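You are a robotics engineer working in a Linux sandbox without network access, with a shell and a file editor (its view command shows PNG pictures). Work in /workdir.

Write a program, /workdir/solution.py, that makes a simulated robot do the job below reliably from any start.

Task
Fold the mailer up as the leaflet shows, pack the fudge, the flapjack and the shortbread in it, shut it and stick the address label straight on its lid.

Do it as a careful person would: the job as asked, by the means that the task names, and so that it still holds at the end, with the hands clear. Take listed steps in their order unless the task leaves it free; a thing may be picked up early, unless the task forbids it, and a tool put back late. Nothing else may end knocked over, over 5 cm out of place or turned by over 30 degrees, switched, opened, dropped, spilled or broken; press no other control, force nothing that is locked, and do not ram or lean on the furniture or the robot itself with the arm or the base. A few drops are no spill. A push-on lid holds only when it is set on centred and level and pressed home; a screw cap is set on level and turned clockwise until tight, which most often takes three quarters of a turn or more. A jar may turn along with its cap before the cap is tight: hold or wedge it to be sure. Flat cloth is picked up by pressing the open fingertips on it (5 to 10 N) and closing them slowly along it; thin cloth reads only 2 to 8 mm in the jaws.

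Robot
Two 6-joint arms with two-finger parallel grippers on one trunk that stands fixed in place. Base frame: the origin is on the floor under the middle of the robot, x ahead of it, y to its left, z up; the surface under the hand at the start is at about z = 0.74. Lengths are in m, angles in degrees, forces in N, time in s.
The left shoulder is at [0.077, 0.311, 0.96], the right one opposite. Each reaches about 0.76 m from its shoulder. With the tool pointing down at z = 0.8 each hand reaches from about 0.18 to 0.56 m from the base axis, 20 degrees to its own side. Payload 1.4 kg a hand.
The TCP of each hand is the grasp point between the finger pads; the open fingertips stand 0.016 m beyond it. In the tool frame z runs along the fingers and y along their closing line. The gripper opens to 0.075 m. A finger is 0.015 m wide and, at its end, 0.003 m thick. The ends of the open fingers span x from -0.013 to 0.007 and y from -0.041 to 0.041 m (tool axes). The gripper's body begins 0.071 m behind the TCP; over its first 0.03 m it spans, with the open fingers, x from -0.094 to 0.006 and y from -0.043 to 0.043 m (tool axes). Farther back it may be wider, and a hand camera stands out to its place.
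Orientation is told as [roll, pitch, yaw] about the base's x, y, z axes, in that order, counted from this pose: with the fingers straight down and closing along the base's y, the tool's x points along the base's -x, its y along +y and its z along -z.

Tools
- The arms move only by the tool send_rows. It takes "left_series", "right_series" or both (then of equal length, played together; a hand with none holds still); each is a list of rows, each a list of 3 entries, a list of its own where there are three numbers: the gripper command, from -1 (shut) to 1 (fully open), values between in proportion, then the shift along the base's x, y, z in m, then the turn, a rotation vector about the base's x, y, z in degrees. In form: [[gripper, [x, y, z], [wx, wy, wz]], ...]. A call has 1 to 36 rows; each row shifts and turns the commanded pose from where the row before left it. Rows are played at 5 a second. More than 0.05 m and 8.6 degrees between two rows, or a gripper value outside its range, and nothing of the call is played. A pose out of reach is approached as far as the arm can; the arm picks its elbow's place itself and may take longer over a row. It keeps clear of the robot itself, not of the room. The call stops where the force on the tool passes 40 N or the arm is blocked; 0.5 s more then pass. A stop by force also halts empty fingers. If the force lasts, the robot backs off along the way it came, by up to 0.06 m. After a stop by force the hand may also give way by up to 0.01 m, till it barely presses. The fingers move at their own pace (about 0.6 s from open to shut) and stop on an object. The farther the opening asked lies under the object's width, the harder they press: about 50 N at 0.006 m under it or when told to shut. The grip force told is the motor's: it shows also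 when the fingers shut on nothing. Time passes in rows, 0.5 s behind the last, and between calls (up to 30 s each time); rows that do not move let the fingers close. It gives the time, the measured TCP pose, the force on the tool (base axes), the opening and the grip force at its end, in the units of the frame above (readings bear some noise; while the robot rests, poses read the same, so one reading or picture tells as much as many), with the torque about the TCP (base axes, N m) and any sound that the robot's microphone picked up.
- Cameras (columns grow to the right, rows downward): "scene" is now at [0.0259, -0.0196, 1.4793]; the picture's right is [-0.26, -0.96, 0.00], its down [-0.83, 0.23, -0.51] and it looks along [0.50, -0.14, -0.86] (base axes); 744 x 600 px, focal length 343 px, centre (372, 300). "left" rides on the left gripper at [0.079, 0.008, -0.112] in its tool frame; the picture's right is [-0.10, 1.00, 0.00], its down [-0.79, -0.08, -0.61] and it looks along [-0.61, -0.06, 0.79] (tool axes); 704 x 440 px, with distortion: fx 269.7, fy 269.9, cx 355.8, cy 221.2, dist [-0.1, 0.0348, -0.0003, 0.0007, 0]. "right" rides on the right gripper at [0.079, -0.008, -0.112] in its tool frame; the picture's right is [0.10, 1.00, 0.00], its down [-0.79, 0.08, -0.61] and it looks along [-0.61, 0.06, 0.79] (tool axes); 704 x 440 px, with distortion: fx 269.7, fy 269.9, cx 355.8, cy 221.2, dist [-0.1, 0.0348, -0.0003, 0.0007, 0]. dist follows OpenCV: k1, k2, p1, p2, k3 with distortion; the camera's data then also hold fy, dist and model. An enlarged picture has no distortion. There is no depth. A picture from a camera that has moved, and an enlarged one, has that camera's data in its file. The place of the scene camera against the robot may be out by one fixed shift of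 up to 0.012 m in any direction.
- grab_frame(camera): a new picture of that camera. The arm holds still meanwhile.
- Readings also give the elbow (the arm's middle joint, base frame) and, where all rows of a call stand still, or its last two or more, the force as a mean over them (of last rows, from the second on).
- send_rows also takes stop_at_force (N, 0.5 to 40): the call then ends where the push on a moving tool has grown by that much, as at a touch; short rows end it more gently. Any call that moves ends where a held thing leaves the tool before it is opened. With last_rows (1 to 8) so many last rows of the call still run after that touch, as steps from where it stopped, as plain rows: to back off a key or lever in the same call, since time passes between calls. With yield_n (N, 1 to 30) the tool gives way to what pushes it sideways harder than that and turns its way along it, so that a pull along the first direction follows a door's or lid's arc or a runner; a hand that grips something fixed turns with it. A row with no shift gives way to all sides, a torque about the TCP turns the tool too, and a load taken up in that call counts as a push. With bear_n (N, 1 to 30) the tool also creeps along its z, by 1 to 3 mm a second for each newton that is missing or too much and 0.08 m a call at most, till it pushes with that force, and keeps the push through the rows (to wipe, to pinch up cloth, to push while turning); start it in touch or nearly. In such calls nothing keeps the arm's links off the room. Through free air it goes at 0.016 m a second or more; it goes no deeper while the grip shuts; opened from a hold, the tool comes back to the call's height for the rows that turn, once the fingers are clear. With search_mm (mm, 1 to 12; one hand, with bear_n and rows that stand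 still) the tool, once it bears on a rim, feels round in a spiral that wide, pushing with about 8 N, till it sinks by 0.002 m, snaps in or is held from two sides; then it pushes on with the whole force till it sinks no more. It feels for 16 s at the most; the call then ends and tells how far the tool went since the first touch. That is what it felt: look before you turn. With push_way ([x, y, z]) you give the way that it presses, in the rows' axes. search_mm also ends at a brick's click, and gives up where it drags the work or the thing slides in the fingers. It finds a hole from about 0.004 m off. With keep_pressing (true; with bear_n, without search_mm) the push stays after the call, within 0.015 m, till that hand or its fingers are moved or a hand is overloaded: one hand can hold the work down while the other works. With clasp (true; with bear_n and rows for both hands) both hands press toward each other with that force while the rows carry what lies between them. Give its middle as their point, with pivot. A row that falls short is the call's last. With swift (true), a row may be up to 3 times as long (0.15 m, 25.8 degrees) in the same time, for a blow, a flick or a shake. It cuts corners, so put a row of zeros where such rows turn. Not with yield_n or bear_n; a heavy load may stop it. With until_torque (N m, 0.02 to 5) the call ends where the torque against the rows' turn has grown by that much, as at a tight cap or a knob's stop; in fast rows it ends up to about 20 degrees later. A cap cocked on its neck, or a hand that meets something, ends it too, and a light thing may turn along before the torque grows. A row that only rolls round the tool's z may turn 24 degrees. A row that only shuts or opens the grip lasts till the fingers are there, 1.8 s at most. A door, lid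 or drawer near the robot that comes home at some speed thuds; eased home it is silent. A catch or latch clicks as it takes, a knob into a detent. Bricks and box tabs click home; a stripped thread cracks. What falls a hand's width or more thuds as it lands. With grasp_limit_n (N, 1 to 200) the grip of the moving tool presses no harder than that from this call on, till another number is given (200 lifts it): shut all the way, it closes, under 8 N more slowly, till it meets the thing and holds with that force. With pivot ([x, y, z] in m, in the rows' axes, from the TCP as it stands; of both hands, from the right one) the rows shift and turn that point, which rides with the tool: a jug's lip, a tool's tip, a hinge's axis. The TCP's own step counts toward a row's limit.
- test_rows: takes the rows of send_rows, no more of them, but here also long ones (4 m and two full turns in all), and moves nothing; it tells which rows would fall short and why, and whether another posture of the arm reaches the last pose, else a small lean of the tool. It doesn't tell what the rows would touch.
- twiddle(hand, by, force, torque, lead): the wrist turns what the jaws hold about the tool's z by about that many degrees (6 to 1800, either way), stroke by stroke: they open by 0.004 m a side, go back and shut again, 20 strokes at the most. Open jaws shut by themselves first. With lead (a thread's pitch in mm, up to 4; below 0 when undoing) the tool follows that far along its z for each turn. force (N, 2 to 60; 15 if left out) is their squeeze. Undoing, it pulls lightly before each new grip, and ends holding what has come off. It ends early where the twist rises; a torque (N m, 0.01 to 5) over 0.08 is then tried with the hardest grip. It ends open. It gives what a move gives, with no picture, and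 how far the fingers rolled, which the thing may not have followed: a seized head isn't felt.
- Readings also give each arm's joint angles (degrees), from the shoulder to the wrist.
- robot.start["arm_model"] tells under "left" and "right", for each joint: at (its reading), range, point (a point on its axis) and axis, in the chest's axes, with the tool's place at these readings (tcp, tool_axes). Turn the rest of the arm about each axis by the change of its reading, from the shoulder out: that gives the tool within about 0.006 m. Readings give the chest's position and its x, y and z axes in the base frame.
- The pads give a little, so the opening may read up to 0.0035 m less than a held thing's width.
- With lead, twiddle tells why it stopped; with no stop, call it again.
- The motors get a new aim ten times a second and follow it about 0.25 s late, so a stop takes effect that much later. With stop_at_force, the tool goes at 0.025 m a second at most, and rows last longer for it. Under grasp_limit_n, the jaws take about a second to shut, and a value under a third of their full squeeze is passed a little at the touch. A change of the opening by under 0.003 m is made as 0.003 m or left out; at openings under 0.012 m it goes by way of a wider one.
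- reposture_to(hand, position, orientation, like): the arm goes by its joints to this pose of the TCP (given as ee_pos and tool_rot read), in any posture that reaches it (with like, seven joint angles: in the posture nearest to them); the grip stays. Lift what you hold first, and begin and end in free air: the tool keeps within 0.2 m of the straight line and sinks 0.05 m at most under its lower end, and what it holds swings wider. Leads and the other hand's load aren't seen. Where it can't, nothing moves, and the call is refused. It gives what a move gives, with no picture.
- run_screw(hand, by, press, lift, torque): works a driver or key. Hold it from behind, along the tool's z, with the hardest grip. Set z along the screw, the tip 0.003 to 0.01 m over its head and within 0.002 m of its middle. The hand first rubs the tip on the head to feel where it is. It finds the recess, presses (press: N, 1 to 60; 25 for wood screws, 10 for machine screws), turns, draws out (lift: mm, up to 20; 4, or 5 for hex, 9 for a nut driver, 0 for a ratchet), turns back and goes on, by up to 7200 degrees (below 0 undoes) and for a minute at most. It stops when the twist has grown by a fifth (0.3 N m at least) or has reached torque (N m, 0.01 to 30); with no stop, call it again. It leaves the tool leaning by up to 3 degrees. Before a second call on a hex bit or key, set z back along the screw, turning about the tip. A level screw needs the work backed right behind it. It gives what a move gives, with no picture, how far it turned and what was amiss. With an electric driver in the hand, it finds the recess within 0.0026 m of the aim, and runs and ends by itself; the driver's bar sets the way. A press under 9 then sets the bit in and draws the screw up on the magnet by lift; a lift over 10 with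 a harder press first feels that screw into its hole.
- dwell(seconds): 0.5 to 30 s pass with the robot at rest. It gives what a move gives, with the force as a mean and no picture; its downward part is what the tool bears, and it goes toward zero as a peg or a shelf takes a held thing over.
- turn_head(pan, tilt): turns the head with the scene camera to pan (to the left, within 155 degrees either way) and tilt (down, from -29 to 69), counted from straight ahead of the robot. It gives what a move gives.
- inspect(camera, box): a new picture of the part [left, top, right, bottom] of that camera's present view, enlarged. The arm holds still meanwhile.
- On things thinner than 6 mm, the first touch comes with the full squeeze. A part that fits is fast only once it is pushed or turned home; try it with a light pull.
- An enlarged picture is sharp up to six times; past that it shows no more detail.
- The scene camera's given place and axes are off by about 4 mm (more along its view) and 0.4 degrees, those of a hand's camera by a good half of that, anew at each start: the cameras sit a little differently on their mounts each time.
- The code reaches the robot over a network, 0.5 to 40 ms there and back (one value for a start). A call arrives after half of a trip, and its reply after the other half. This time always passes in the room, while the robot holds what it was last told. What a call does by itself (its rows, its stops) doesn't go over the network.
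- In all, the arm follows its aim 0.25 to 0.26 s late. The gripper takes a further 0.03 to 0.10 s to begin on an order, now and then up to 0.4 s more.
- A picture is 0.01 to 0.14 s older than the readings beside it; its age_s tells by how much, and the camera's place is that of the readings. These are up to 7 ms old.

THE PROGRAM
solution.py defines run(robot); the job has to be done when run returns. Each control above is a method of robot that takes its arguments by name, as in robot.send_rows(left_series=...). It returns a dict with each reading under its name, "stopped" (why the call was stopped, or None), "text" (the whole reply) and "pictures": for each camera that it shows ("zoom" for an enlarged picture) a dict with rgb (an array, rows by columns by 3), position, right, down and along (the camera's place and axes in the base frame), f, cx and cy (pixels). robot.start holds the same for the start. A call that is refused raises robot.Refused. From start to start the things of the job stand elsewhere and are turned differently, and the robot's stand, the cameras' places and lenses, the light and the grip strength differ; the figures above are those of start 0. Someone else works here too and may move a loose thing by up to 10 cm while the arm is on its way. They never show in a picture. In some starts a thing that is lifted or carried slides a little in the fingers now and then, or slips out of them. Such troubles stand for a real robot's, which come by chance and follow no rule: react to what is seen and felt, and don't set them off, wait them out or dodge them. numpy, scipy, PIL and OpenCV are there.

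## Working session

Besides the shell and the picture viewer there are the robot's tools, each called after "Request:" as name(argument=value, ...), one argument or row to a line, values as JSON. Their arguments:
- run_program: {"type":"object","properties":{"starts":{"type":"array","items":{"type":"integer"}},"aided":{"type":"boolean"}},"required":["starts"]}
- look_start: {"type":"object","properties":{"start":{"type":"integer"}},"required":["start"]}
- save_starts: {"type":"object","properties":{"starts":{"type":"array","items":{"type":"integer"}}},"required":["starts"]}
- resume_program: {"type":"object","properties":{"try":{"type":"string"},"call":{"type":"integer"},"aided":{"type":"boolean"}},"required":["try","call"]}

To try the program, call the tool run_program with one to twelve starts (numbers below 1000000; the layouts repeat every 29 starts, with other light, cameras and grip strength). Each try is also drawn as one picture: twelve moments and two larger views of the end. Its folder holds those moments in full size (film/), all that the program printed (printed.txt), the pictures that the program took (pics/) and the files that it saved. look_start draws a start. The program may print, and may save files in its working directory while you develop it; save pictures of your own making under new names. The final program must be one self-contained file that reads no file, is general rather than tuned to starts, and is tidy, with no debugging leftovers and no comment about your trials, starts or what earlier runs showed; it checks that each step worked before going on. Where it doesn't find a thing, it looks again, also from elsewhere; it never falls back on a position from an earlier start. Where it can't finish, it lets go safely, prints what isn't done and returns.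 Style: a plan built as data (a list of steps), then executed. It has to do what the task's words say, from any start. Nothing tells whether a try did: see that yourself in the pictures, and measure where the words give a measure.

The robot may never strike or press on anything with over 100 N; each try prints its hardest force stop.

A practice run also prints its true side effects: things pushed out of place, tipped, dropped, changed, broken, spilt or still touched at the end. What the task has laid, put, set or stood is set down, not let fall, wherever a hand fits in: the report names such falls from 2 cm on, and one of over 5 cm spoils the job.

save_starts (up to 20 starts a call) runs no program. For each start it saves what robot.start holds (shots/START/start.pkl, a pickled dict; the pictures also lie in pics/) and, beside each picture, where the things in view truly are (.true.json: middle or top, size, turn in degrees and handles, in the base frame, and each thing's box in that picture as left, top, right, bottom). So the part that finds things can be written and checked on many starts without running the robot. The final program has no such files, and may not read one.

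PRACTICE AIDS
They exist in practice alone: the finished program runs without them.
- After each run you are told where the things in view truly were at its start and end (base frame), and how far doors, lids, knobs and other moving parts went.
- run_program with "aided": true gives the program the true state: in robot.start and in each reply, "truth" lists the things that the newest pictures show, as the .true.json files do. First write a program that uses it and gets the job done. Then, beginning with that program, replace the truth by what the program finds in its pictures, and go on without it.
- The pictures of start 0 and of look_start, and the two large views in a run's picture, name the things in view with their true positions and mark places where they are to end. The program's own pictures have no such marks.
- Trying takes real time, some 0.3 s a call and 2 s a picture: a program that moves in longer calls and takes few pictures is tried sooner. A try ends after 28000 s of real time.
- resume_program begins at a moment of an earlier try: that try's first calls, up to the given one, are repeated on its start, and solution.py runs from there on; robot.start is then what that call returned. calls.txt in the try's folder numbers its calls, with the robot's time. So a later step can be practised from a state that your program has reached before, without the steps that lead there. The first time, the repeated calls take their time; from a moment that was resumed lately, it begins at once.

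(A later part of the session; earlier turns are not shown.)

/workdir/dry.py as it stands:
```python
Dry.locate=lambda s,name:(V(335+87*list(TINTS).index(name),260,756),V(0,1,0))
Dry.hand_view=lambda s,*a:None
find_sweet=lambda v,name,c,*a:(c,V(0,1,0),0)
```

```bash
cd /workdir && cat src/a_arm.py src/c_rig.py src/dev.py
```

```text
"""Folds a roll-end mailer, packs three sweets in it, shuts it and labels it.

Lengths are in mm, angles in degrees, forces in N. The mailer's own frame has its origin under the
middle of its base, X to the right, Y toward the lid and Z up.
"""
import copy
import re
from collections import namedtuple

import cv2
import numpy as np
from scipy.spatial.transform import Rotation

X, Y, Z = np.eye(3)
SIDE = {'left': -1, 'right': 1}
OTHER = {'left': 'right', 'right': 'left'}


class Trouble(Exception):
    """A step did not work."""


def V(*values):
    return np.array(values, float)


def sin(degrees):
    return np.sin(np.radians(degrees))


def cos(degrees):
    return np.cos(np.radians(degrees))


def atan(y, x):
    return np.degrees(np.arctan2(y, x))


def norm(v):
    return float(np.linalg.norm(v))


def unit(v):
    return np.asarray(v, float) / norm(v)


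def cross(a, b):
    return V(a[1] * b[2] - a[2] * b[1], a[2] * b[0] - a[0] * b[2], a[0] * b[1] - a[1] * b[0])


def spin(axis, degrees):
    k = np.array([[0, -axis[2], axis[1]], [axis[2], 0, -axis[0]], [-axis[1], axis[0], 0]])
    return np.eye(3) + sin(degrees) * k + (1 - cos(degrees)) * k @ k


def Rw(vector):
    return Rotation.from_rotvec(vector, degrees=True).as_matrix()


def wof(R):
    return Rotation.from_matrix(R).as_rotvec(degrees=True)


def axes(z, x):
    """Tool axes with the fingers along z and the hand's camera toward x."""
    z = unit(z)
    x = unit(x - z * (x @ z))
    return np.c_[x, cross(z, x), z]


# ---------------------------------------------------------------- the arms
UPPER_ARM, FOREARM, WRIST, HAND, HAND_OFFSET = 264, 252.2, 73.9, 166.1, 44.7
JOINT_RANGE = np.array([[-148, 173], [-88, 118], [2, 175], [-87, 87], [3, 177], [-117, 117]])
SERVO = V(80, 80, 80, 20, 10, 10) * 1e3 * np.pi / 180      # N mm for each degree of lag
GEARS = V(40, 40, 40, 2.5, 2.5, 2.5) * 1e3                 # N mm for each degree that the motors do not read
TIP = V(-2, 0, 16)
OPEN = 75


def arm_shape(hand, p, R):
    """Joint angles, spare reach, and a point and an axis for each joint, with the TCP at p."""
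    s, z = SIDE[hand], R[:, 2]
    root, knuckle = V(60, -300 * s, 960), p - z * HAND - R[:, 0] * HAND_OFFSET
    pan = atan(knuckle[1] - root[1], knuckle[0] - root[0])
    ahead, left = V(cos(pan), sin(pan), 0), V(-sin(pan), cos(pan), 0)
    u = unit(z - left * (z @ left))
    shoulder, wrist = root + 20 * ahead, knuckle - u * WRIST
    r, height = (wrist - shoulder) @ ahead, wrist[2] - shoulder[2]
    spare = UPPER_ARM + FOREARM - np.hypot(r, height)
    span = min(np.hypot(r, height), UPPER_ARM + FOREARM - 1e-3)
    rise = atan(height, r) + np.degrees(np.arccos(np.clip((UPPER_ARM ** 2 + span ** 2 - FOREARM ** 2) / (2 * UPPER_ARM * span), -1, 1)))
    elbow = shoulder + UPPER_ARM * (ahead * cos(rise) + Z * sin(rise))
    dip = atan(elbow[2] - wrist[2], (wrist - elbow) @ ahead)
    k = cross(u, left)
    joints = V(s * pan, 90 - rise, 13.8 + rise + dip, atan(-u[2], u @ ahead) - dip - 13.76,
               90 - s * np.degrees(np.arcsin(np.clip(z @ left, -1, 1))), s * atan(R[:, 0] @ cross(k, z), -R[:, 0] @ k))
    return joints, spare, np.array([root, shoulder, elbow, wrist, knuckle, knuckle]), np.array([Z, left, left, left, k, z])


def jacobian(hand, p, R, point):
    """Shift of the point and turn of the tool for a degree of each joint."""
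    _, _, points, directions = arm_shape(hand, p, R)
    return np.r_[np.cross(directions, point - points).T * np.pi / 180, directions.T]


def bent(hand, p, R, change):
    """The pose after each joint has turned by so many degrees."""
    _, _, points, directions = arm_shape(hand, p, R)
    for point, direction, angle in reversed(list(zip(points, directions, change))):
        turn = spin(direction, angle)
        p, R = point + turn @ (p - point), turn @ R
    return p, R


class Aim(namedtuple('Aim', 'point R width at force', defaults=(0, TIP, np.zeros(3)))):
    """The tool's point `at` is to lie at `point`, with axes R and that opening, and to push with `force`."""

    def tcp(self):
        return self.point - self.R @ self.at

    def about(self, at):
        return self._replace(point=self.tcp() + self.R @ at, at=at)

    def moved(self, by, **changes):
        return self._replace(point=self.point + by, **changes)

    def toward(self, other, u):
        start = self.about(other.at)
        return Aim(start.point + u * (other.point - start.point), Rw(u * wof(other.R @ self.R.T)) @ self.R,
                   self.width + u * (other.width - self.width), other.at, self.force + u * (other.force - self.force))


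class Arm:
    """Keeps apart where a hand truly is, what its motors read and what they are told."""

    def __init__(self, hand, reading):
        self.hand = hand
        self.offsets, self.mount, self.trim = np.zeros(6), np.zeros(6), np.zeros(6)
        self.aim = Aim(np.zeros(3), np.eye(3), reading[hand + '_gripper_width'] * 1e3)
        self.take(reading)
        self.restart()

    def take(self, reading):
        turn = Rotation.from_euler('xyz', reading[self.hand + '_tool_rot'], degrees=True).as_matrix()
        self.read = np.array(reading[self.hand + '_ee_pos']) * 1e3, turn @ np.diag([-1., 1, -1])
        self.width = reading[self.hand + '_gripper_width'] * 1e3
        self.force = np.array(reading[self.hand + '_force'])

    def restart(self):
        self.told, self.trim = self.read, np.zeros(6)
        self.aim = self.aim._replace(force=np.zeros(3))
        self.aim = self.now()

    def torques(self, aim):
        return jacobian(self.hand, aim.tcp(), aim.R, aim.point)[:3].T @ aim.force * 180 / np.pi

    def now(self, at=None):
        """Where the hand truly is."""
        at = self.aim.at if at is None else at
        load = self.torques(self.aim) / GEARS if self.aim.force.any() else 0
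        p, R = bent(self.hand, *self.read, self.offsets - load)
        return self.aim._replace(point=p + R @ at, R=R, at=at)

    def order(self, aim):
        """The pose to tell the motors, so that the hand truly meets the aim and pushes as it says; the wrist may give up a few degrees."""
        s = SIDE[self.hand]
        p, R = bent(self.hand, aim.tcp(), aim.R, self.trim - self.offsets + self.torques(aim) * (1 / SERVO + 1 / GEARS))
        for _ in range(3):
            joints = arm_shape(self.hand, p, R)[0]
            over = np.clip(np.clip(joints, *JOINT_RANGE.T) - joints, -4, 4) * V(0, 0, 0, 1, -s, s)
            if over.any():
                eased = bent(self.hand, p, R, over)[1]
                p, R = p + (R - eased) @ aim.at, eased
        return p, R

    def between(self, a, b, u):
        """The aim part of the way from a to b. Wide turns go as the joints would, which keeps the wrist in its range."""
        aim, s = a.toward(b, u), SIDE[self.hand]
        if u < 1 and norm(wof(b.R @ a.R.T)) > 35:
            change = arm_shape(self.hand, b.tcp(), b.R)[0] - arm_shape(self.hand, a.tcp(), a.R)[0]
            return aim._replace(R=bent(self.hand, a.tcp(), a.R, u * change * V(s, 1, 1, 1, -s, s))[1])
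        return aim

    def miss(self):
        now = self.now()
        return np.r_[self.aim.point - now.point, wof(self.aim.R @ now.R.T)]

    def retrim(self):
        J = jacobian(self.hand, self.aim.tcp(), self.aim.R, self.aim.point) * V(1, 1, 1, 3, 3, 3)[:, None]
        self.trim = np.clip(self.trim + .8 * np.linalg.solve(J.T @ J + .2 * np.eye(6), J.T @ (self.miss() * V(1, 1, 1, 3, 3, 3))), -4, 4)


class Frame:
    """The frame of a panel of the mailer: as the mailer's own while all lies flat, and folded along with the panel."""

    def __init__(self, box, panel='base'):
        self.R, middle = (each[NAMES.index(panel)] for each in place_panels(box))
        self.origin = middle - self.R[:, 2] * CARD / 2

    def out(self, aim):
        return aim._replace(point=self.origin + self.R @ aim.point, R=self.R @ aim.R, force=self.R @ aim.force)

    def into(self, aim):
        return aim._replace(point=(aim.point - self.origin) @ self.R, R=self.R.T @ aim.R, force=aim.force @ self.R)


ROOM = Frame(dict(FLAT, x=0, y=0, yaw=-90))
# Hand poses for calibration: distance ahead, distance aside, height, lean aside, lean ahead, roll.
LOOKOUTS = ((410, 110, 145, 40, 10, 235), (340, 155, 125, 35, -20, 215), (420, 130, 130, -10, -10, 190),
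            (385, 185, 130, 40, 10, 100), (310, 150, 145, 10, -25, 65))


class Rig:
    """Moves the hands and keeps track of the mailer."""

    def __init__(self, robot):
        self.robot = robot
        self.arm = {hand: Arm(hand, robot.start) for hand in SIDE}
        self.box, self.overview, self.scene_shift, self.grips = None, None, np.zeros(6), {}

    @property
    def frame(self):
        return Frame(dict(self.box, z=0, roll=0, pitch=0))

    def on(self, panel, aim, **changes):
        """An aim at the flat blank, carried along with that panel."""
        return self.frame.into(Frame(dict(self.box, **changes), panel).out(aim))

    def aim(self, hand):
        return self.frame.into(self.arm[hand].aim)

    def now(self, hand, at=None):
        return self.frame.into(self.arm[hand].now(at))

    def reaches(self, hand, aim):
        joints, spare, _, _ = arm_shape(hand, *self.arm[hand].order(self.frame.out(aim)))
        return spare > 3 and (joints > JOINT_RANGE[:, 0] + 1).all() and (joints < JOINT_RANGE[:, 1] - 1).all()

    def take(self, reply):
        for arm in self.arm.values():
            arm.take(reply)
        return reply

    def move(self, paths, frame=None, step=35, turn=7, rest=0, **options):
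        """Leads each hand through its aims, both in time with each other; step and turn are the most for one row."""
        frame = frame or self.frame
        aims = {hand: [self.arm[hand].aim] for hand in paths}
        for k in range(max(map(len, paths.values()))):
            legs = {hand: (aims[hand][-1], frame.out(path[min(k, len(path) - 1)])) for hand, path in paths.items()}
            count = int(np.ceil(max(max(norm(b.point - a.about(b.at).point) / step, norm(wof(b.R @ a.R.T)) / turn, .1) for a, b in legs.values())))
            for hand, (a, b) in legs.items():
                aims[hand] += [self.arm[hand].between(a, b, (j + 1) / count) for j in range(count)]
        queue = [dict(zip(aims, now)) for now in zip(*aims.values())][1:]
        queue += queue[-1:] * rest
        while queue:
            rows, done = self.rows(queue)
            reply = self.take(self.robot.send_rows(**{hand + '_series': [row[hand] for row in rows] for hand in queue[0]}, **options))
            stop = reply['stopped'] or ('out of reach' in reply['text'] and 'out of reach')
            if stop:
                row = re.search(r'row (\d+)', reply['text'])
                done = done[:int(row.group(1)) if row else 1]
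            for hand, arm in self.arm.items():
                arm.aim = queue[done[-1]].get(hand, arm.aim)
                arm.told = arm.read if stop else arm.order(arm.aim) if hand in queue[0] else arm.told
            queue = queue[done[-1] + 1:]
            if stop and 'left the tool' not in stop:
                for arm in self.arm.values():
                    arm.restart()
                raise Trouble('the arm was stopped: ' + stop)

    def rows(self, queue):
        """The rows of one call that lead through the first aims of the queue, and the aim that each row leads to."""
        told, rows, done = {hand: self.arm[hand].told for hand in queue[0]}, [], []
        for k, aims in enumerate(queue):
            goal = {hand: self.arm[hand].order(aim) for hand, aim in aims.items()}
            steps = {hand: (goal[hand][0] - told[hand][0], wof(goal[hand][1] @ told[hand][1].T)) for hand in aims}
            parts = int(max(max(norm(shift) / 49, norm(swing) / 8.5) for shift, swing in steps.values())) + 1
            if len(rows) + parts > 36:
                break
            rows += [{hand: [float(np.clip(aims[hand].width / OPEN * 2 - 1, -1, 1)), (shift / parts / 1e3).tolist(), (swing / parts).tolist()]
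                      for hand, (shift, swing) in steps.items()}] * parts
            done += [k] * parts
            told = goal
        return rows, done

    def settle(self, *hands, within=1.5):
        """Takes out what the hands hang short of their aims."""
        for _ in range(3):
            off = [hand for hand in hands if norm(self.arm[hand].miss() * V(1, 1, 1, 2, 2, 2)) > within]
            if not off:
                return
            for hand in off:
                self.arm[hand].retrim()
            self.move({hand: [ROOM.into(self.arm[hand].aim)] for hand in off}, ROOM, rest=1)

    def insist(self, hand, way, within=3, most=8):
        """Pushes harder, or less hard, along that way till the hand is level with its aim."""
        extra = 0
        for _ in range(4):
            short = (self.aim(hand).point - self.now(hand).point) @ way
            more = np.clip(extra + short * (.25 + .25 * way[2] ** 2), -most, most) - extra
            if abs(short) < within or abs(more) < .3:
                break
            extra += more
            self.move({hand: [self.aim(hand)._replace(force=self.aim(hand).force + more * way)]}, rest=1)
        return abs(short) < within

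    def attach(self, hand, panel):
        """Notes where the jaws have shut on an upright panel, and that the panel now lies between them."""
        held = Frame(self.box, panel)
        normal, now = held.R[:, 2] * V(1, 1, 0), self.arm[hand].now()
        self.shift(normal * (held.into(now).point[2] - CARD / 2) / (normal @ normal) @ self.frame.R)
        self.grips[hand] = panel, Frame(self.box, panel).into(now._replace(R=self.arm[hand].aim.R))

    def carry(self, hand, **changes):
        return self.on(*self.grips[hand], **changes)

    def shift(self, by):
        self.box['x'], self.box['y'] = (self.frame.origin + self.frame.R @ by)[:2]

    def park(self, *hands):
        hands = hands or SIDE
        for hand in hands:
            self.arm[hand].trim = np.zeros(6)
        self.move({hand: [Aim(V(SIDE[hand] * 360, 290, 210), axes(-Z, V(SIDE[hand], -1, 0)))] for hand in hands}, ROOM)

    # ------------------------------------------------------------ looking
    def scene(self):
        self.overview = self.robot.grab_frame(camera='scene')['pictures']['scene']
        view = View(self.overview)
        view.move(self.scene_shift)
        return view

    def zoom(self, centre, radius):
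        """An enlarged scene picture round that place of the base frame."""
        wide = View(self.overview)
        u, v = wide.project(centre)
        half = min(wide.f[0] * radius / ((centre - wide.eye) @ wide.R[2]), 290)
        u, v = np.clip(u, half * 1.24, wide.rgb.shape[1] - half * 1.24), np.clip(v, half, wide.rgb.shape[0] - half)
        view = View(self.robot.inspect(camera='scene', box=[int(u - half * 1.24), int(v - half), int(u + half * 1.24), int(v + half)])['pictures']['zoom'])
        view.move(self.scene_shift)
        return view

    def hand_view(self, hand, corrected=True):
        view, arm = View(self.robot.grab_frame(camera=hand)['pictures'][hand]), self.arm[hand]
        if corrected:
            (p, R), now = arm.read, arm.now(np.zeros(3))
            view.eye = now.point + now.R @ ((view.eye - p) @ R + arm.mount[:3])
            view.R = view.R @ R @ Rw(arm.mount[3:]).T @ now.R.T
        return view

    def find_blank(self, **slack):
        box = search_blank(self.scene())
        view = self.zoom(Frame(box).out(Aim(V(0, 80, 0), np.eye(3))).point, 290)
        box, shift, share, _ = fit(view, box, dict(x=20, y=20, yaw=4, **slack), (12, 8, 5, 3, 1.5, 1.2))
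        if share < .45:
            raise Trouble('the flat mailer is not to be seen')
        self.box, self.scene_shift = box, self.scene_shift + shift

    def look(self, guesses=({},), **slack):
        """Brings the mailer's place and the named angles up to date from the scene camera, by the guess that fits best."""
        view = self.zoom(self.frame.origin + self.frame.R @ V(0, 40, 70), 250)
        fits = [fit(view, dict(self.box, **guess), {'x': 10, 'y': 10, 'yaw': 3, **slack}, (12, 8, 5, 3, 1.5, 1.2)) for guess in guesses]
        self.box, _, share, doubt = max(fits, key=lambda each: each[2])
        return share

    def wait(self, seconds):
        self.take(self.robot.dwell(seconds=seconds))

    def calibrate(self):
        """Learns each joint's reading error, and where the cameras sit, from hand pictures of the flat mailer."""
        weights, lines, values = V(1, 1, 1, 5, 5, 5), [], []
        centre = V(self.box['x'], self.box['y'], TABLE)
        for ahead, aside, height, lean, pitch, roll in LOOKOUTS:
            self.move({hand: [Aim(V(s * aside - .7 * self.box['y'], ahead, height),
                                  spin(Y, s * lean) @ spin(X, -pitch) @ axes(-Z, V(s * sin(roll), cos(roll), 0)), at=np.zeros(3))]
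                       for hand, s in SIDE.items()}, ROOM, rest=1)
            for k, hand in enumerate(SIDE):
                view, (p, R) = self.hand_view(hand, False), self.arm[hand].read
                _, shift, share, doubt = fit(view, self.box, dict(ex=10, ey=10, ez=8, wx=4, wy=4, wz=4), (24, 16, 10, 10, 6, 6, 3, 3, 1.5, 1.2))
                if share > .42 and max(doubt.values()) < 2.5:
                    line = np.zeros((6, 27))
                    line[:, 12 * k:12 * k + 12] = np.c_[jacobian(hand, p, R, view.eye), np.kron(np.eye(2), R)]
                    line[:, 24:] = -np.c_[np.r_[X, 0, 0, 0], np.r_[Y, 0, 0, 0], np.r_[cross(Z, view.eye - centre) * np.pi / 180, Z]]
                    lines.append(line * weights[:, None])
                    values.append(shift * weights)
        A, b = np.array(lines), np.array(values)
        spread = np.r_[np.tile([.6, .6, .6, 3, 3, 3, 2.5, 2.5, 2.5, .25, .25, .25], 2), 10, 10, .4]
        if min(A[:, 0, 0].astype(bool).sum(), A[:, 0, 12].astype(bool).sum()) < 4:
            raise Trouble('the hand cameras did not see the mailer')
        x = np.linalg.solve(np.einsum('nij,nik->jk', A, A) + np.diag(spread ** -2.), np.einsum('nij,ni->j', A, b))
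        if np.sqrt(np.mean((A @ x - b) ** 2)) > 1.6:
            raise Trouble('the hand pictures do not agree')
        for k, arm in enumerate(self.arm.values()):
            arm.offsets, arm.mount = x[12 * k:12 * k + 6], x[12 * k + 6:12 * k + 12]
            arm.aim = arm.now()
        eye = View(self.overview).eye + self.scene_shift[:3]
        self.scene_shift += np.r_[V(*x[24:26], 0) + cross(Z, eye - centre) * np.radians(x[26]), 0, 0, x[26]]
        self.box.update(x=self.box['x'] + x[24], y=self.box['y'] + x[25], yaw=self.box['yaw'] + x[26])


import json, pickle, base64, traceback, time
np.set_printoptions(precision=1, suppress=True, linewidth=220)
LOG = open('log.txt', 'a')
def log(*a): print(*a, file=LOG, flush=True)
TN={'front':'front wall','back':'back wall','lid':'lid','flap':'tuck flap'}
for S_,s_ in(('R','right'),('L','left')):
    for a_,b_ in(('fear','front ear'),('bear','back ear'),('wing','lid wing'),('outer','outer wall'),('top','wall top'),('inner','inner wall')): TN[a_+S_]=s_+' '+b_
TR={'mailer '+v:k for k,v in TN.items()}
class Spy:
    def __init__(s, robot, n=0): s.r, s.n, s.start, s.Refused, s.T, s.last, s.said = robot, n, robot.start, robot.Refused, {}, None, ''
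    def __getattr__(s, name):
        def call(**k):
            r = s.last = getattr(s.r, name)(**k); s.n += 1
            s.seen = r.get('truth') or []
            for x in s.seen: s.T[x['name']] = x
            if 'clock' in r: s.clock = r['clock']
            if 'click' in r.get('text','') or 'thud' in r.get('text',''): log(s.n,'  SOUND',[l for l in r['text'].split('\n') if 'click' in l or 'thud' in l],[k for k in r if 'ound' in k or 'hear' in k])
            if r.get('stopped'): log(s.n, '  STOP', r['stopped'][:70])
            return r
        return call
    def truth(s):
        o = []
        for x in s.seen:
            if x['name'] == 'mailer': o.append('M(%d %d %d|%g t%g)' % (*(np.array(x['centre']) * 1e3 - [0, 0, 741]).round(), x['yaw'], x['tilt']))
            elif x['name'] in TINTS and 'mailer' in s.T:
                m = s.T['mailer']; v = (np.array(x['centre']) - m['centre']) * 1e3 @ spin(Z, m['yaw'])
                if norm(v) < 150: o.append('%s(%.0f %.0f %.0f|%.0f t%g)' % (x['name'][:3], *v, (x['yaw'] - m['yaw']) % 180 - 90, x.get('tilt', 0)))
            elif 'now' in x and abs(x['now']) > 1.5: o.append('%s=%.0f' % (TR.get(x['name'], x['name']), x['now']))
        d = {x['name']: x for x in s.seen}
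        if 'mailer back wall' not in d and 'mailer lid' in d and 'mailer' in d and abs(d['mailer lid']['now']) < 8:
            m = d['mailer']; v = (np.array(d['mailer lid']['centre']) - m['centre']) * 1e3
            o.append('back~%.0f' % atan(v[2], v @ spin(Z, m['yaw']) @ Y - BACK))
        return ' '.join(o)
def brief(b): return '(%.1f %.1f|%.1f) ' % (b['x'], b['y'], b['yaw']) + ' '.join('%s=%.0f' % (k, b[k]) for k in FLAT if abs(b[k]) > 1.5)
_fit = fit
def fit(view, box, slack, *a, **k):
    r = _fit(view, box, slack, *a, **k)
    if 'ex' not in slack: log('   fit', brief(r[0]), 'q%.2f' % r[2], ' '.join('%s~%.1f' % kv for kv in r[3].items() if kv[1] > 1.5))
    return r
class Dev(Job):
    quiet = False
    def move(s, paths, *a, **k):
        import sys
        f = sys._getframe(1); s.robot.r.tag = tag = '%s:%d' % (f.f_code.co_name, f.f_lineno)
        try: return Job.move(s, paths, *a, **k)
        finally:
            r = s.robot.last; M = s.frame.R if s.box else np.eye(3)
            extra = [l[:160] for l in r['text'].split('\n') if l and not l.startswith(('left_', 'right_', 'chest', 'head', 'stopped', 'clock', 'left joints', 'right joints'))]
            o = []
            for h in paths:
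                a = s.arm[h]; m = -a.miss()
                o.append(f"{h[0]} {m[:3] @ M}{m[3:] @ M} F{(a.force @ M).round().astype(int)} w{a.width:.1f}/{r[h + '_grasp_force']:.0f}")
                if LAG: o.append('lag%s' % np.round(arm_shape(h, *a.told)[0] - arm_shape(h, *a.read)[0], 2).tolist() + str(arm_shape(h, *a.read)[0].round().astype(int)))
            if tag.split(':')[0] not in ('park', 'calibrate') or extra or LAG: log(s.robot.n, '%.0fs' % r['clock'], tag, *o, *extra, s.robot.truth())
    def zoom(s, *a):
        v = Job.zoom(s, *a); log(s.robot.n, '  zoom', s.robot.truth()); return v
    def peek(s, cam='scene'):
        if cam == 'scene': s.zoom(s.frame.origin + s.frame.R @ V(0, 40, 40), 200)
        else: s.robot.grab_frame(camera=cam); log(s.robot.n, '  peek', s.robot.truth())
    def wait(s, t): Job.wait(s, t); log(s.robot.n, 'wait', t, s.robot.truth())
    def calibrate(s):
        Job.calibrate(s)
        log('cal', *[(a.offsets, a.mount) for a in s.arm.values()], s.scene_shift, brief(s.box))
    def save(s, name):
        d = {k: v for k, v in s.__dict__.items() if k not in ('robot', 'arm', 'overview')}
        d['arm'] = {h: dict(a.__dict__, aim=tuple(a.aim)) for h, a in s.arm.items()}
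        d['grips'] = {h: (p, tuple(a)) for h, (p, a) in s.grips.items()}
        d['overview'] = {k: v for k, v in s.overview.items() if k != 'rgb'}
        pickle.dump((s.robot.n, d), open('state_%s.pkl' % name, 'wb')); log('== saved', name, 'at call', s.robot.n, '%.0fs' % s.robot.clock)
    def load(s, blob):
        s.robot.n, d = pickle.loads(base64.b64decode(blob))
        for h, a in d.pop('arm').items(): s.arm[h].__dict__.update(a, aim=Aim(*a['aim']))
        s.__dict__.update(d); s.box = dict(FLAT, **s.box); s.grips = {h: (p, Aim(*a)) for h, (p, a) in s.grips.items()}; s.overview['rgb'] = np.zeros((600, 744, 3), np.uint8)
LAG = False
def run(robot):
    g = DEV(Spy(robot))
    try:
        if STATE: g.load(STATE)
        main(g)
    except Exception:
        import sys; e = sys.exc_info(); log('EXC', [(f.name, f.lineno) for f in traceback.extract_tb(e[2])], repr(e[1])); print(repr(e[1]))
DEV = Dev
```

```bash
cd /workdir && cat src/b_vis.py; cat mock.py; cat lg lg2
```

```text
# ---------------------------------------------------------------- the mailer's shape
CARD = 3.0
TABLE = 740.0
FRONT, BACK = -61.3, 61.3


def mirrored(half):
    return half + [(-x, y) for x, y in reversed(half)]


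def blank_panels():
    """name: (parent, hinge point, direction from the hinge outward, outline), all as the blank lies flat."""
    notch = [(10 * cos(a), -130 + 10 * sin(a)) for a in (0, 30, 60, 80)]
    corner = [(62.3 + 20 * cos(a), 292 + 20 * sin(a)) for a in (0, 30, 60, 90)]
    panels = {
        'base': (None, (0, 0), (0, 1), mirrored([(98.3, -61.3), (98.3, 61.3)])),
        'front': ('base', (0, -61.3), (0, -1), mirrored([(95, -61.3), (95, -130)] + notch)),
        'back': ('base', (0, 61.3), (0, 1), mirrored([(95, 61.3), (95, 131)])),
        'lid': ('back', (0, 131), (0, 1), mirrored([(86.8, 131), (86.8, 249.4)])),
        'flap': ('lid', (0, 249.4), (0, 1), mirrored([(82.3, 249.4)] + corner)),
    }
    ear = [(95, 128.5), (130.6, 124.5), (152.9, 112), (152.9, 67), (149.4, 63.5), (95, 63.5)]
    wing = [(86.8, 242.5), (146.8, 221), (146.8, 183.5), (134, 165), (121.6, 149.3), (106.7, 138), (94.3, 134), (86.8, 134)]
    for side, s in (('R', 1), ('L', -1)):
        for name, parent, x, outline in (
                ('fear', 'front', 95, [(u, -v) for u, v in ear]), ('bear', 'back', 95, ear), ('wing', 'lid', 86.8, wing),
                ('outer', 'base', 98.3, [(98.3, -62.5), (167.3, -62.5), (167.3, 62.5), (98.3, 62.5)]),
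                ('top', 'outer' + side, 167.3, [(167.3, -61), (174.2, -61), (174.2, 61), (167.3, 61)]),
                ('inner', 'top' + side, 174.2, [(174.2, -58.8), (241.5, -55.8), (241.5, 55.8), (174.2, 58.8)])):
            panels[name + side] = (parent, (s * x, 0), (s, 0), [(s * u, v) for u, v in outline])
    return panels


PANELS = blank_panels()
NAMES = list(PANELS)
FLAT = dict.fromkeys(NAMES[1:] + ['z', 'roll', 'pitch'], 0.)
SLOTS = [[(sx * x, sy * y) for x, y in ((89.4, 19.6), (94.3, 19.6), (94.3, 44.9), (89.4, 44.9))] for sx in (1, -1) for sy in (1, -1)]


def panel_masks():
    masks = np.zeros((len(NAMES), 700, 700), np.uint8)
    for mask, name in zip(masks, NAMES):
        cv2.fillPoly(mask, [np.int32((np.array(PANELS[name][3]) + 350) * 16)], 1, shift=4)
    return masks


MASKS = panel_masks()


def edge_samples(step=7.0):
    """Points on the cut edges and creases: panel, place on the flat blank, outward normal, and the crease's child panel (-1: cut)."""
    rows = []
    for k, name in enumerate(NAMES):
        for hole, outline in enumerate([PANELS[name][3]] + (SLOTS if name == 'base' else [])):
            outline = np.array(outline, float)
            sense = np.sign(cv2.contourArea(np.float32(outline), True)) * (-1 if hole else 1)
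            for a, b in zip(outline, np.roll(outline, -1, 0)):
                length = np.linalg.norm(b - a)
                normal = sense * V(b[1] - a[1], a[0] - b[0]) / length
                count = max(1, round(length / step))
                for u in (np.arange(count) + .5) / count:
                    p = a + u * (b - a)
                    x, y = np.int32(np.round(p + normal * 1.5 + 350))
                    joined = [j for j in np.flatnonzero(MASKS[:, y, x]) if j != k and not hole
                              and (PANELS[NAMES[j]][0] == name or PANELS[name][0] == NAMES[j])]
                    rows.append((k, *p, *normal, max(joined[0], k) if joined else -1))
    rows = np.array(rows)
    zero = np.zeros((len(rows), 1))
    return rows[:, 0].astype(int), np.c_[rows[:, 1:3], zero], np.c_[rows[:, 3:5], zero], rows[:, 5].astype(int)


EDGE_PANEL, EDGE_POINT, EDGE_NORMAL, EDGE_CREASE = edge_samples()


def place_panels(box):
    """Rotation and shift of every panel in the base frame. A box is its place, its roll, its pitch on the front crease and its crease angles."""
    turn, pitch = spin(Z, box['yaw']) @ spin(Y, box['roll']), spin(X, box['pitch'])
    Rs, ts = [turn @ pitch], [V(box['x'], box['y'], TABLE + box['z']) + turn @ (Z * CARD / 2 + (Y - pitch @ Y) * FRONT)]
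    for name in NAMES[1:]:
        parent, (hx, hy), (ox, oy), _ = PANELS[name]
        j, hinge, fold = NAMES.index(parent), V(hx, hy, 0), spin((oy, -ox, 0), box[name])
        Rs.append(Rs[j] @ fold)
        ts.append(ts[j] + Rs[j] @ (hinge - fold @ hinge))
    return np.array(Rs), np.array(ts)


def first_hit(Rs, ts, eye, rays):
    """Distance along each ray to the nearest panel, and that panel."""
    e = np.einsum('kji,kj->ki', Rs, eye - ts)[:, None]
    d = np.einsum('kji,nj->kni', Rs, rays)
    far = -e[..., 2] / np.where(abs(d[..., 2]) < 1e-6, 1e-6, d[..., 2])
    xy = np.clip(np.round(e[..., :2] + far[..., None] * d[..., :2] + 350), 0, 699).astype(int)
    far[(far < 0) | (MASKS[np.arange(len(Rs))[:, None], xy[..., 1], xy[..., 0]] == 0)] = np.inf
    return far.min(0), far.argmin(0)


# ---------------------------------------------------------------- pictures
class View:
    """A picture with its camera; lengths in mm."""

    def __init__(self, pic):
        self.eye = np.array(pic['position']) * 1e3
        u, _, w = np.linalg.svd(np.array([pic['right'], pic['down'], pic['along']], float))
        self.R = u @ w
        self.f = V(pic['f'], pic.get('fy') or pic['f'])
        self.centre = V(pic['cx'], pic['cy']) - .5
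        self.dist = pic['dist'] if pic.get('dist') is not None else [0] * 5
        self.rgb = np.asarray(pic['rgb'])
        c = np.log(cv2.GaussianBlur(np.float32(self.rgb), (0, 0), .7) + 6)
        self.light, self.warm = c @ np.float32([.35, .5, .15]), c[..., 0] - c[..., 2]

    def project(self, points, shift=np.zeros(6)):
        d = (points - self.eye - shift[:3]) @ (self.R @ Rw(shift[3:]).T).T
        z = np.maximum(d[..., 2], 1)
        x, y = np.clip(d[..., 0] / z, -5, 5), np.clip(d[..., 1] / z, -5, 5)
        k1, k2, p1, p2, k3 = self.dist
        r2 = x * x + y * y
        s = 1 + r2 * (k1 + r2 * (k2 + r2 * k3))
        return np.stack([x * s + 2 * p1 * x * y + p2 * (r2 + 2 * x * x), y * s + p1 * (r2 + 2 * y * y) + 2 * p2 * x * y], -1) * self.f + self.centre

    def move(self, shift):
        self.eye, self.R = self.eye + shift[:3], self.R @ Rw(shift[3:]).T

    def inside(self, uv, margin=4):
        return (uv > margin).all(-1) & (uv < V(*self.rgb.shape[1::-1]) - margin - 1).all(-1)

    def sample(self, image, uv):
        uv = np.float32(uv).reshape(len(uv), -1, 2)
        return cv2.remap(image, uv[..., 0], uv[..., 1], cv2.INTER_LINEAR, borderMode=cv2.BORDER_REPLICATE)


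def visible_edges(view, box):
    """The edge samples that the view can see: index, place on the panel, and what sort of mark each makes."""
    Rs, ts = place_panels(box)
    R, t = Rs[EDGE_PANEL], ts[EDGE_PANEL]
    p = np.einsum('nij,nj->ni', R, EDGE_POINT) + t
    out = np.einsum('nij,nj->ni', R, EDGE_NORMAL)
    ray = p - view.eye
    far = np.linalg.norm(ray, axis=1)
    ray /= far[:, None]
    across = np.cross(np.cross(R[:, :, 2], out), ray)
    across *= (np.sign((across * out).sum(1)) / np.linalg.norm(across, axis=1).clip(1e-6))[:, None]
    bend = np.array([0] + [abs(box[n]) for n in NAMES[1:]] + [999])[EDGE_CREASE]
    front = np.sign(-(ray * R[:, :, 2]).sum(1))
    lift = np.where(bend == 999, np.sign((across * R[:, :, 2]).sum(1)), front) * CARD / 2
    inner_far, inner = first_hit(Rs, ts, view.eye, ray - across * (2 / far)[:, None])
    outer_far, _ = first_hit(Rs, ts, view.eye, ray + across * (4 / far)[:, None])
    good = (inner == EDGE_PANEL) & np.isfinite(inner_far) & (abs((ray * R[:, :, 2]).sum(1)) > .12) & view.inside(view.project(p))
    good &= (bend > 12) | (EDGE_CREASE == EDGE_PANEL)
    kind = np.where(bend <= 12, 2, np.isfinite(outer_far) * 1)
    return np.flatnonzero(good), (EDGE_POINT + lift[:, None] * Z)[good], across[good], kind[good]


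def edge_evidence(view, uv, normal, kind, reach):
    """How much each place along each sample's normal looks like that sample's edge."""
    steps = np.arange(-reach - 8, reach + 9)
    along = np.c_[-normal[:, 1], normal[:, 0]]
    grid = uv[:, None, None] + steps[:, None] * normal[:, None, None] + V(-3, -1.5, 0, 1.5, 3)[:, None, None] * along[:, None, None]
    light, warm = (view.sample(image, grid).reshape(grid.shape[:3]).mean(1) for image in (view.light, view.warm))

    def mean(profile, a, b):
        return sum(profile[:, 8 + k:len(steps) - 8 + k] for k in range(a, b + 1)) / (b - a + 1)

    def soft(x):
        return x * x / (1 + x * x)

    sharp = abs(mean(light, 1, 2) - mean(light, -2, -1) - .3 * (mean(light, 4, 5) - mean(light, -5, -4)))
    tint = mean(warm, 1, 4) - mean(warm, -4, -1)
    groove = np.minimum(mean(light, 5, 7), mean(light, -7, -5)) - mean(light, -1, 1)
    card = mean(warm, -6, -3)
    usual = np.median(card[:, reach][card[:, reach] > .25]) if (card[:, reach] > .25).any() else .5
    clear = (np.minimum(card, mean(warm, 5, 8)) > usual - .3) & (card < usual + .25)
    score = np.choose(kind[:, None], [.75 * soft(np.maximum(tint, 0) / .09) + .35 * soft(sharp / .08), .8 * soft(sharp / .07), .5 * soft(np.maximum(groove, 0) / .035)])
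    raw = np.choose(kind[:, None], [np.maximum(tint, 0) / .09 + .5 * sharp / .08, sharp / .07, groove])
    peak = np.ones_like(score, bool)
    peak[:, 1:-1] = (raw[:, 1:-1] >= raw[:, :-2]) & (raw[:, 1:-1] >= raw[:, 2:])
    peak[:, [0, -1]] = False
    a, b, c = np.roll(raw, 1, 1), raw, np.roll(raw, -1, 1)
    place = steps[8:-8] + np.clip(.5 * (a - c) / np.minimum(a - 2 * b + c, -1e-9), -.5, .5)
    return score * clear * peak, place, clear[:, reach]


CAMERA = ('ex', 'ey', 'ez', 'wx', 'wy', 'wz')


def fit(view, box, slack, widths=(10, 6, 3, 1.5, 1.2)):
    """Pulls the model onto the picture's edges. slack: how far each free number may be off. Gives the box, the camera's shift, the share of edges found and each number's doubt."""
    keys, sigma = list(slack), V(*slack.values())
    x = np.zeros(len(keys))

    def state(x):
        change = dict(zip(keys, x))
        return {k: v + change.get(k, 0) for k, v in box.items()}, V(*[change.get(k, 0) for k in CAMERA])

    def places(x, index, local):
        moved, shift = state(x)
        Rs, ts = place_panels(moved)
        return np.einsum('nij,nj->ni', Rs[EDGE_PANEL[index]], local) + ts[EDGE_PANEL[index]], shift

    for width in widths:
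        moved, shift = state(x)
        seen = copy.copy(view)
        seen.move(shift)
        index, local, across, kind = visible_edges(seen, moved)
        if len(index) < 10:
            return moved, shift, 0., dict(slack)
        p, _ = places(x, index, local)
        uv = seen.project(p)
        tangent = seen.project(p + np.cross(across, p - seen.eye) / 300) - uv
        normal = np.c_[-tangent[:, 1], tangent[:, 0]] / np.linalg.norm(tangent, axis=1).clip(1e-9)[:, None]
        normal *= np.sign(((seen.project(p + across) - uv) * normal).sum(1))[:, None]
        score, place, clear = edge_evidence(view, uv, normal, kind, int(3 * width) + 2)
        J = np.array([((view.project(*places(x + e * .1, index, local)) - uv) * normal).sum(1) / .1 for e in np.eye(len(x))]).T
        dx = np.zeros(len(x))
        for _ in range(8):
            w = score ** 2 * np.exp(-.5 * ((place - (J @ dx)[:, None]) / width) ** 2)
            total = w.sum(1)
            aim, trust = (w * place).sum(1) / (total + 1e-9), total / (total + .08)
            H = J.T @ (J * trust[:, None]) / (4 * width ** 2) + np.diag(sigma ** -2)
            dx = np.linalg.solve(H, J.T @ (trust * aim) / (4 * width ** 2) - x / sigma ** 2)
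        x += dx
    return (*state(x), trust[clear].sum() / max(clear.sum(), 30), dict(zip(keys, np.sqrt(np.diag(np.linalg.inv(H))))))


def plan_view(view, image, height, step=4):
    """The picture as seen from straight above, at that height: the image, and the base-frame place of each cell."""
    places = np.stack(np.meshgrid(np.arange(60, 900, step), np.arange(-700, 700, step), [height], indexing='ij'), -1)[:, :, 0].astype(float)
    uv = view.project(places)
    return np.where(view.inside(uv, 0), view.sample(image, uv), 0), places


def search_blank(view):
    """The place and turn at which the flat blank best covers the card-coloured part of the table."""
    warm, places = plan_view(view, view.warm, TABLE + CARD)
    wood = np.percentile(warm[(warm > .35) & (abs(places[..., 1]) < 450)], 70)
    card, table = (np.float32(np.exp(-((warm - level) / .12) ** 2)) for level in (wood - .27, wood))
    card, table = (cv2.copyMakeBorder(image, 90, 90, 90, 90, cv2.BORDER_CONSTANT) for image in (card, table))
    best = -np.inf, None
    for yaw in range(-141, -38, 3):
        shape = np.zeros((181, 181), np.float32)
        for *_, outline in PANELS.values():
            cv2.fillPoly(shape, [np.int32((np.array(outline) @ spin(Z, yaw)[:2, :2].T / 4 + 90)[:, ::-1] * 16)], 1, shift=4)
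        rim = cv2.dilate(shape, np.ones((13, 13))) - shape
        score = cv2.matchTemplate(card - table, shape - 1.5 * rim, cv2.TM_CCORR)
        cell = np.unravel_index(score.argmax(), score.shape)
        if score[cell] > best[0]:
            best = score[cell], dict(FLAT, x=places[cell][0], y=places[cell][1], yaw=float(yaw))
    return best[1]


# ---------------------------------------------------------------- the sweets
SWEET = V(90, 48, 16)
BOARD = 8.0
# For each carton, the mix of log red, green and blue that sets it off from wood, card and white, and by how much.
TINTS = {'fudge': (V(1, -2, 1), .45), 'flapjack': (V(-.7, 1.7, -1), .38), 'shortbread': (V(-1, .7, .3), .55)}


def hull_reach(points, directions):
    return (points @ directions.T).max(0)


def find_sweet(view, name, centre, radius, floor):
    """Looks round that centre for a carton that lies on that floor. Gives its middle, the way of its long side and the misfit of its outline."""
    steps = np.arange(-radius, radius, 1.5)
    places = np.stack(np.meshgrid(centre[0] + steps, centre[1] + steps, [floor + SWEET[2]], indexing='ij'), -1)[:, :, 0]
    uv, (mix, contrast) = view.project(places), TINTS[name]
    seen = view.inside(uv, 1) & ((places - view.eye) @ view.R[2] > 20)
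    rgb = cv2.GaussianBlur(view.sample(np.float32(view.rgb), uv), (0, 0), 1)
    tint = np.log(rgb + 6) @ mix
    wood = seen & (np.log(rgb[..., 0] + 6) - np.log(rgb[..., 2] + 6) > .3)
    if wood.sum() < 50:
        return None
    mask = np.uint8(seen & (tint - np.median(tint[wood]) > contrast * (.68 if name == 'shortbread' else .5)) & (rgb.max(-1) > 45))
    mask = cv2.morphologyEx(cv2.morphologyEx(mask, cv2.MORPH_OPEN, np.ones((2, 2))), cv2.MORPH_CLOSE, np.ones((5, 5)))
    directions = np.array([(cos(a), sin(a)) for a in range(0, 360, 10)])
    found = []
    for outline in cv2.findContours(mask, cv2.RETR_EXTERNAL, cv2.CHAIN_APPROX_NONE)[0]:
        if 2500 < cv2.contourArea(cv2.convexHull(outline)) * 1.5 ** 2 < 11000:
            points = places[outline[:, 0, 1], outline[:, 0, 0], :2]
            foot = (view.eye[:2] - points.mean(0)) * SWEET[2] / (view.eye[2] - floor)
            reach = hull_reach(points, directions) - np.maximum(directions @ foot, 0)
            A = np.c_[directions, np.ones(len(directions))]
            for yaw in range(180):
                rest = reach - abs(directions @ spin(Z, yaw)[:2, :2]) @ SWEET[:2] / 2
                x = np.linalg.lstsq(A, rest, rcond=None)[0]
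                found.append((np.hypot(np.std(rest - A @ x), (x[2] + 1.5) / 2), V(x[0], x[1], floor + SWEET[2] / 2), yaw))
    if found and min(each[0] for each in found) < 3.5:
        misfit, middle, yaw = min(found, key=lambda each: each[0])
        return middle, V(cos(yaw), sin(yaw), 0), misfit


"""mock.py [y0 ...]: dry run of solution.py without vision; prints limits that are near"""
import sys,pickle,json,os
os.makedirs('/tmp/mock',exist_ok=True); os.chdir('/tmp/mock')
exec(compile(open('/workdir/solution.py').read(),'solution.py','exec')); exec(open('/workdir/geo.py').read())
class Mock:
    class Refused(Exception): pass
    def __init__(s):
        s.start=pickle.load(open('/workdir/shots/0/start.pkl','rb')); s.st=dict(s.start); s.st['clock']=0; s.w={'left':75,'right':75}; s.seen={}
        s.P={h:Arm(h,s.st).read for h in SIDE}
    def send_rows(s,left_series=None,right_series=None,**k):
        W={h:x for h,x in(('left',left_series),('right',right_series)) if x}; w=s.seen.setdefault(s.tag,{})
        def low(k,v,lim):
            if v<lim: w[k]=min(w.get(k,1e9),round(v))
        n=len(next(iter(W.values()))); s.st['clock']+=.5+.2*n
        for i in range(n):
            for h,rows in W.items():
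                g,d,r=rows[i]; p,R=s.P[h]; p=p+np.array(d)*1e3; R=Rw(r)@R; s.P[h]=p,R; s.w[h]=wd=(g+1)*37.5
                j,m,_,_=arm_shape(h,p,R); low(h[0]+' reach',m,12); low(h[0]+' plate',plate(h,p,R,wd),8); low(h[0]+' table',table(h,p,R,wd),-25)
                for q in range(6): low(h[0]+' j%d'%(q+1),min(j[q]-JOINT_RANGE[q,0],JOINT_RANGE[q,1]-j[q]),3)
            low('gap',gap((*s.P['left'],s.w['left']),(*s.P['right'],s.w['right'])),18)
        for h in W: s.st[h+'_gripper_width']=max(s.w[h],2)/1e3
        s.st['text']=''; return dict(s.st)
    def dwell(s,**k): return dict(s.st)
    turn_head=dwell
class Dry(Dev):
    def move(s,paths,*a,**k):
        f=sys._getframe(1); s.robot.r.tag='%s:%d'%(f.f_code.co_name,f.f_lineno); Job.move(s,paths,*a,**k)
        for h,a in s.arm.items(): a.read=bent(h,a.aim.tcp(),a.aim.R,a.torques(a.aim)/GEARS)
    def look(s,guesses=({},),**k): s.box.update(guesses[len(guesses)//2]); return 1
    def peek(s,*a): pass
    def save(s,*a): pass
    def survey(s): s.park(); s.box=dict(FLAT,x=WORK_X+10,y=Y0,yaw=-88)
    def find_blank(s): s.box.update(x=WORK_X,yaw=-90)
if os.path.exists('/workdir/dry.py'): exec(open('/workdir/dry.py').read())
for Y0 in [float(a) for a in sys.argv[1:]]+[None]*bool(STATE):
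    m=Mock(); g=Dry(Spy(m))
    if STATE:
        g.load(STATE)
        if Y0 is not None:
            old=g.frame; g.box.update(x=WORK_X,y=Y0,yaw=-90)
            for h,a in g.arm.items():
                if norm(old.into(a.aim).point)<200: a.aim=g.frame.out(old.into(a.aim)); a.told=a.read=a.order(a.aim)
        for h,a in g.arm.items(): m.P[h]=a.told
    else: g.survey()
    main(g); print('y0',Y0,'%.0fs'%m.st['clock'])
    for k,w in m.seen.items():
        if w: print('  ',k,w)
#!/bin/bash
# lg [n] [width] [run]: log of the newest run
d=$(ls -d /workdir/runs/$3* | tail -1); echo $d; tail -${1:-200} $d/log.txt | sed -E 's/(fear[LR]|bear[LR]|outer[LR]|top[LR]|inner[LR]|front|back)=(87|88|89|90|91|92|93) ?//g; s/\[ +/[/g; s/  +/ /g' | grep -v -E '^[0-9]+ (zoom|wait [0-9]+) (M\([^)]*\))? *$|SOUND' | cut -c1-${2:-210}; ls $d/pics | grep png | sed 's/.png//' | tr '\n' ' '
#!/bin/bash
# lg [n] [width] [run]: log of the newest run
d=$(ls -d /workdir/runs/$3* | tail -1); echo $d; tail -${1:-200} $d/log.txt | sed -E 's/(fear[LR]|bear[LR]|outer[LR]|top[LR]|inner[LR]|front|back)=(87|88|89|90|91|92|93) ?//g; s/\[ +/[/g; s/  +/ /g' | sed -E "s/(fud|fla|sho)\([^)]*\) ?//g;s/back~[0-9]*//" | grep -v -E '^[0-9]+ (zoom|wait [0-9]+) (M\([^)]*\))? *$|SOUND' | cut -c1-${2:-210}; ls $d/pics | grep png | sed 's/.png//' | tr '\n' ' '
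```

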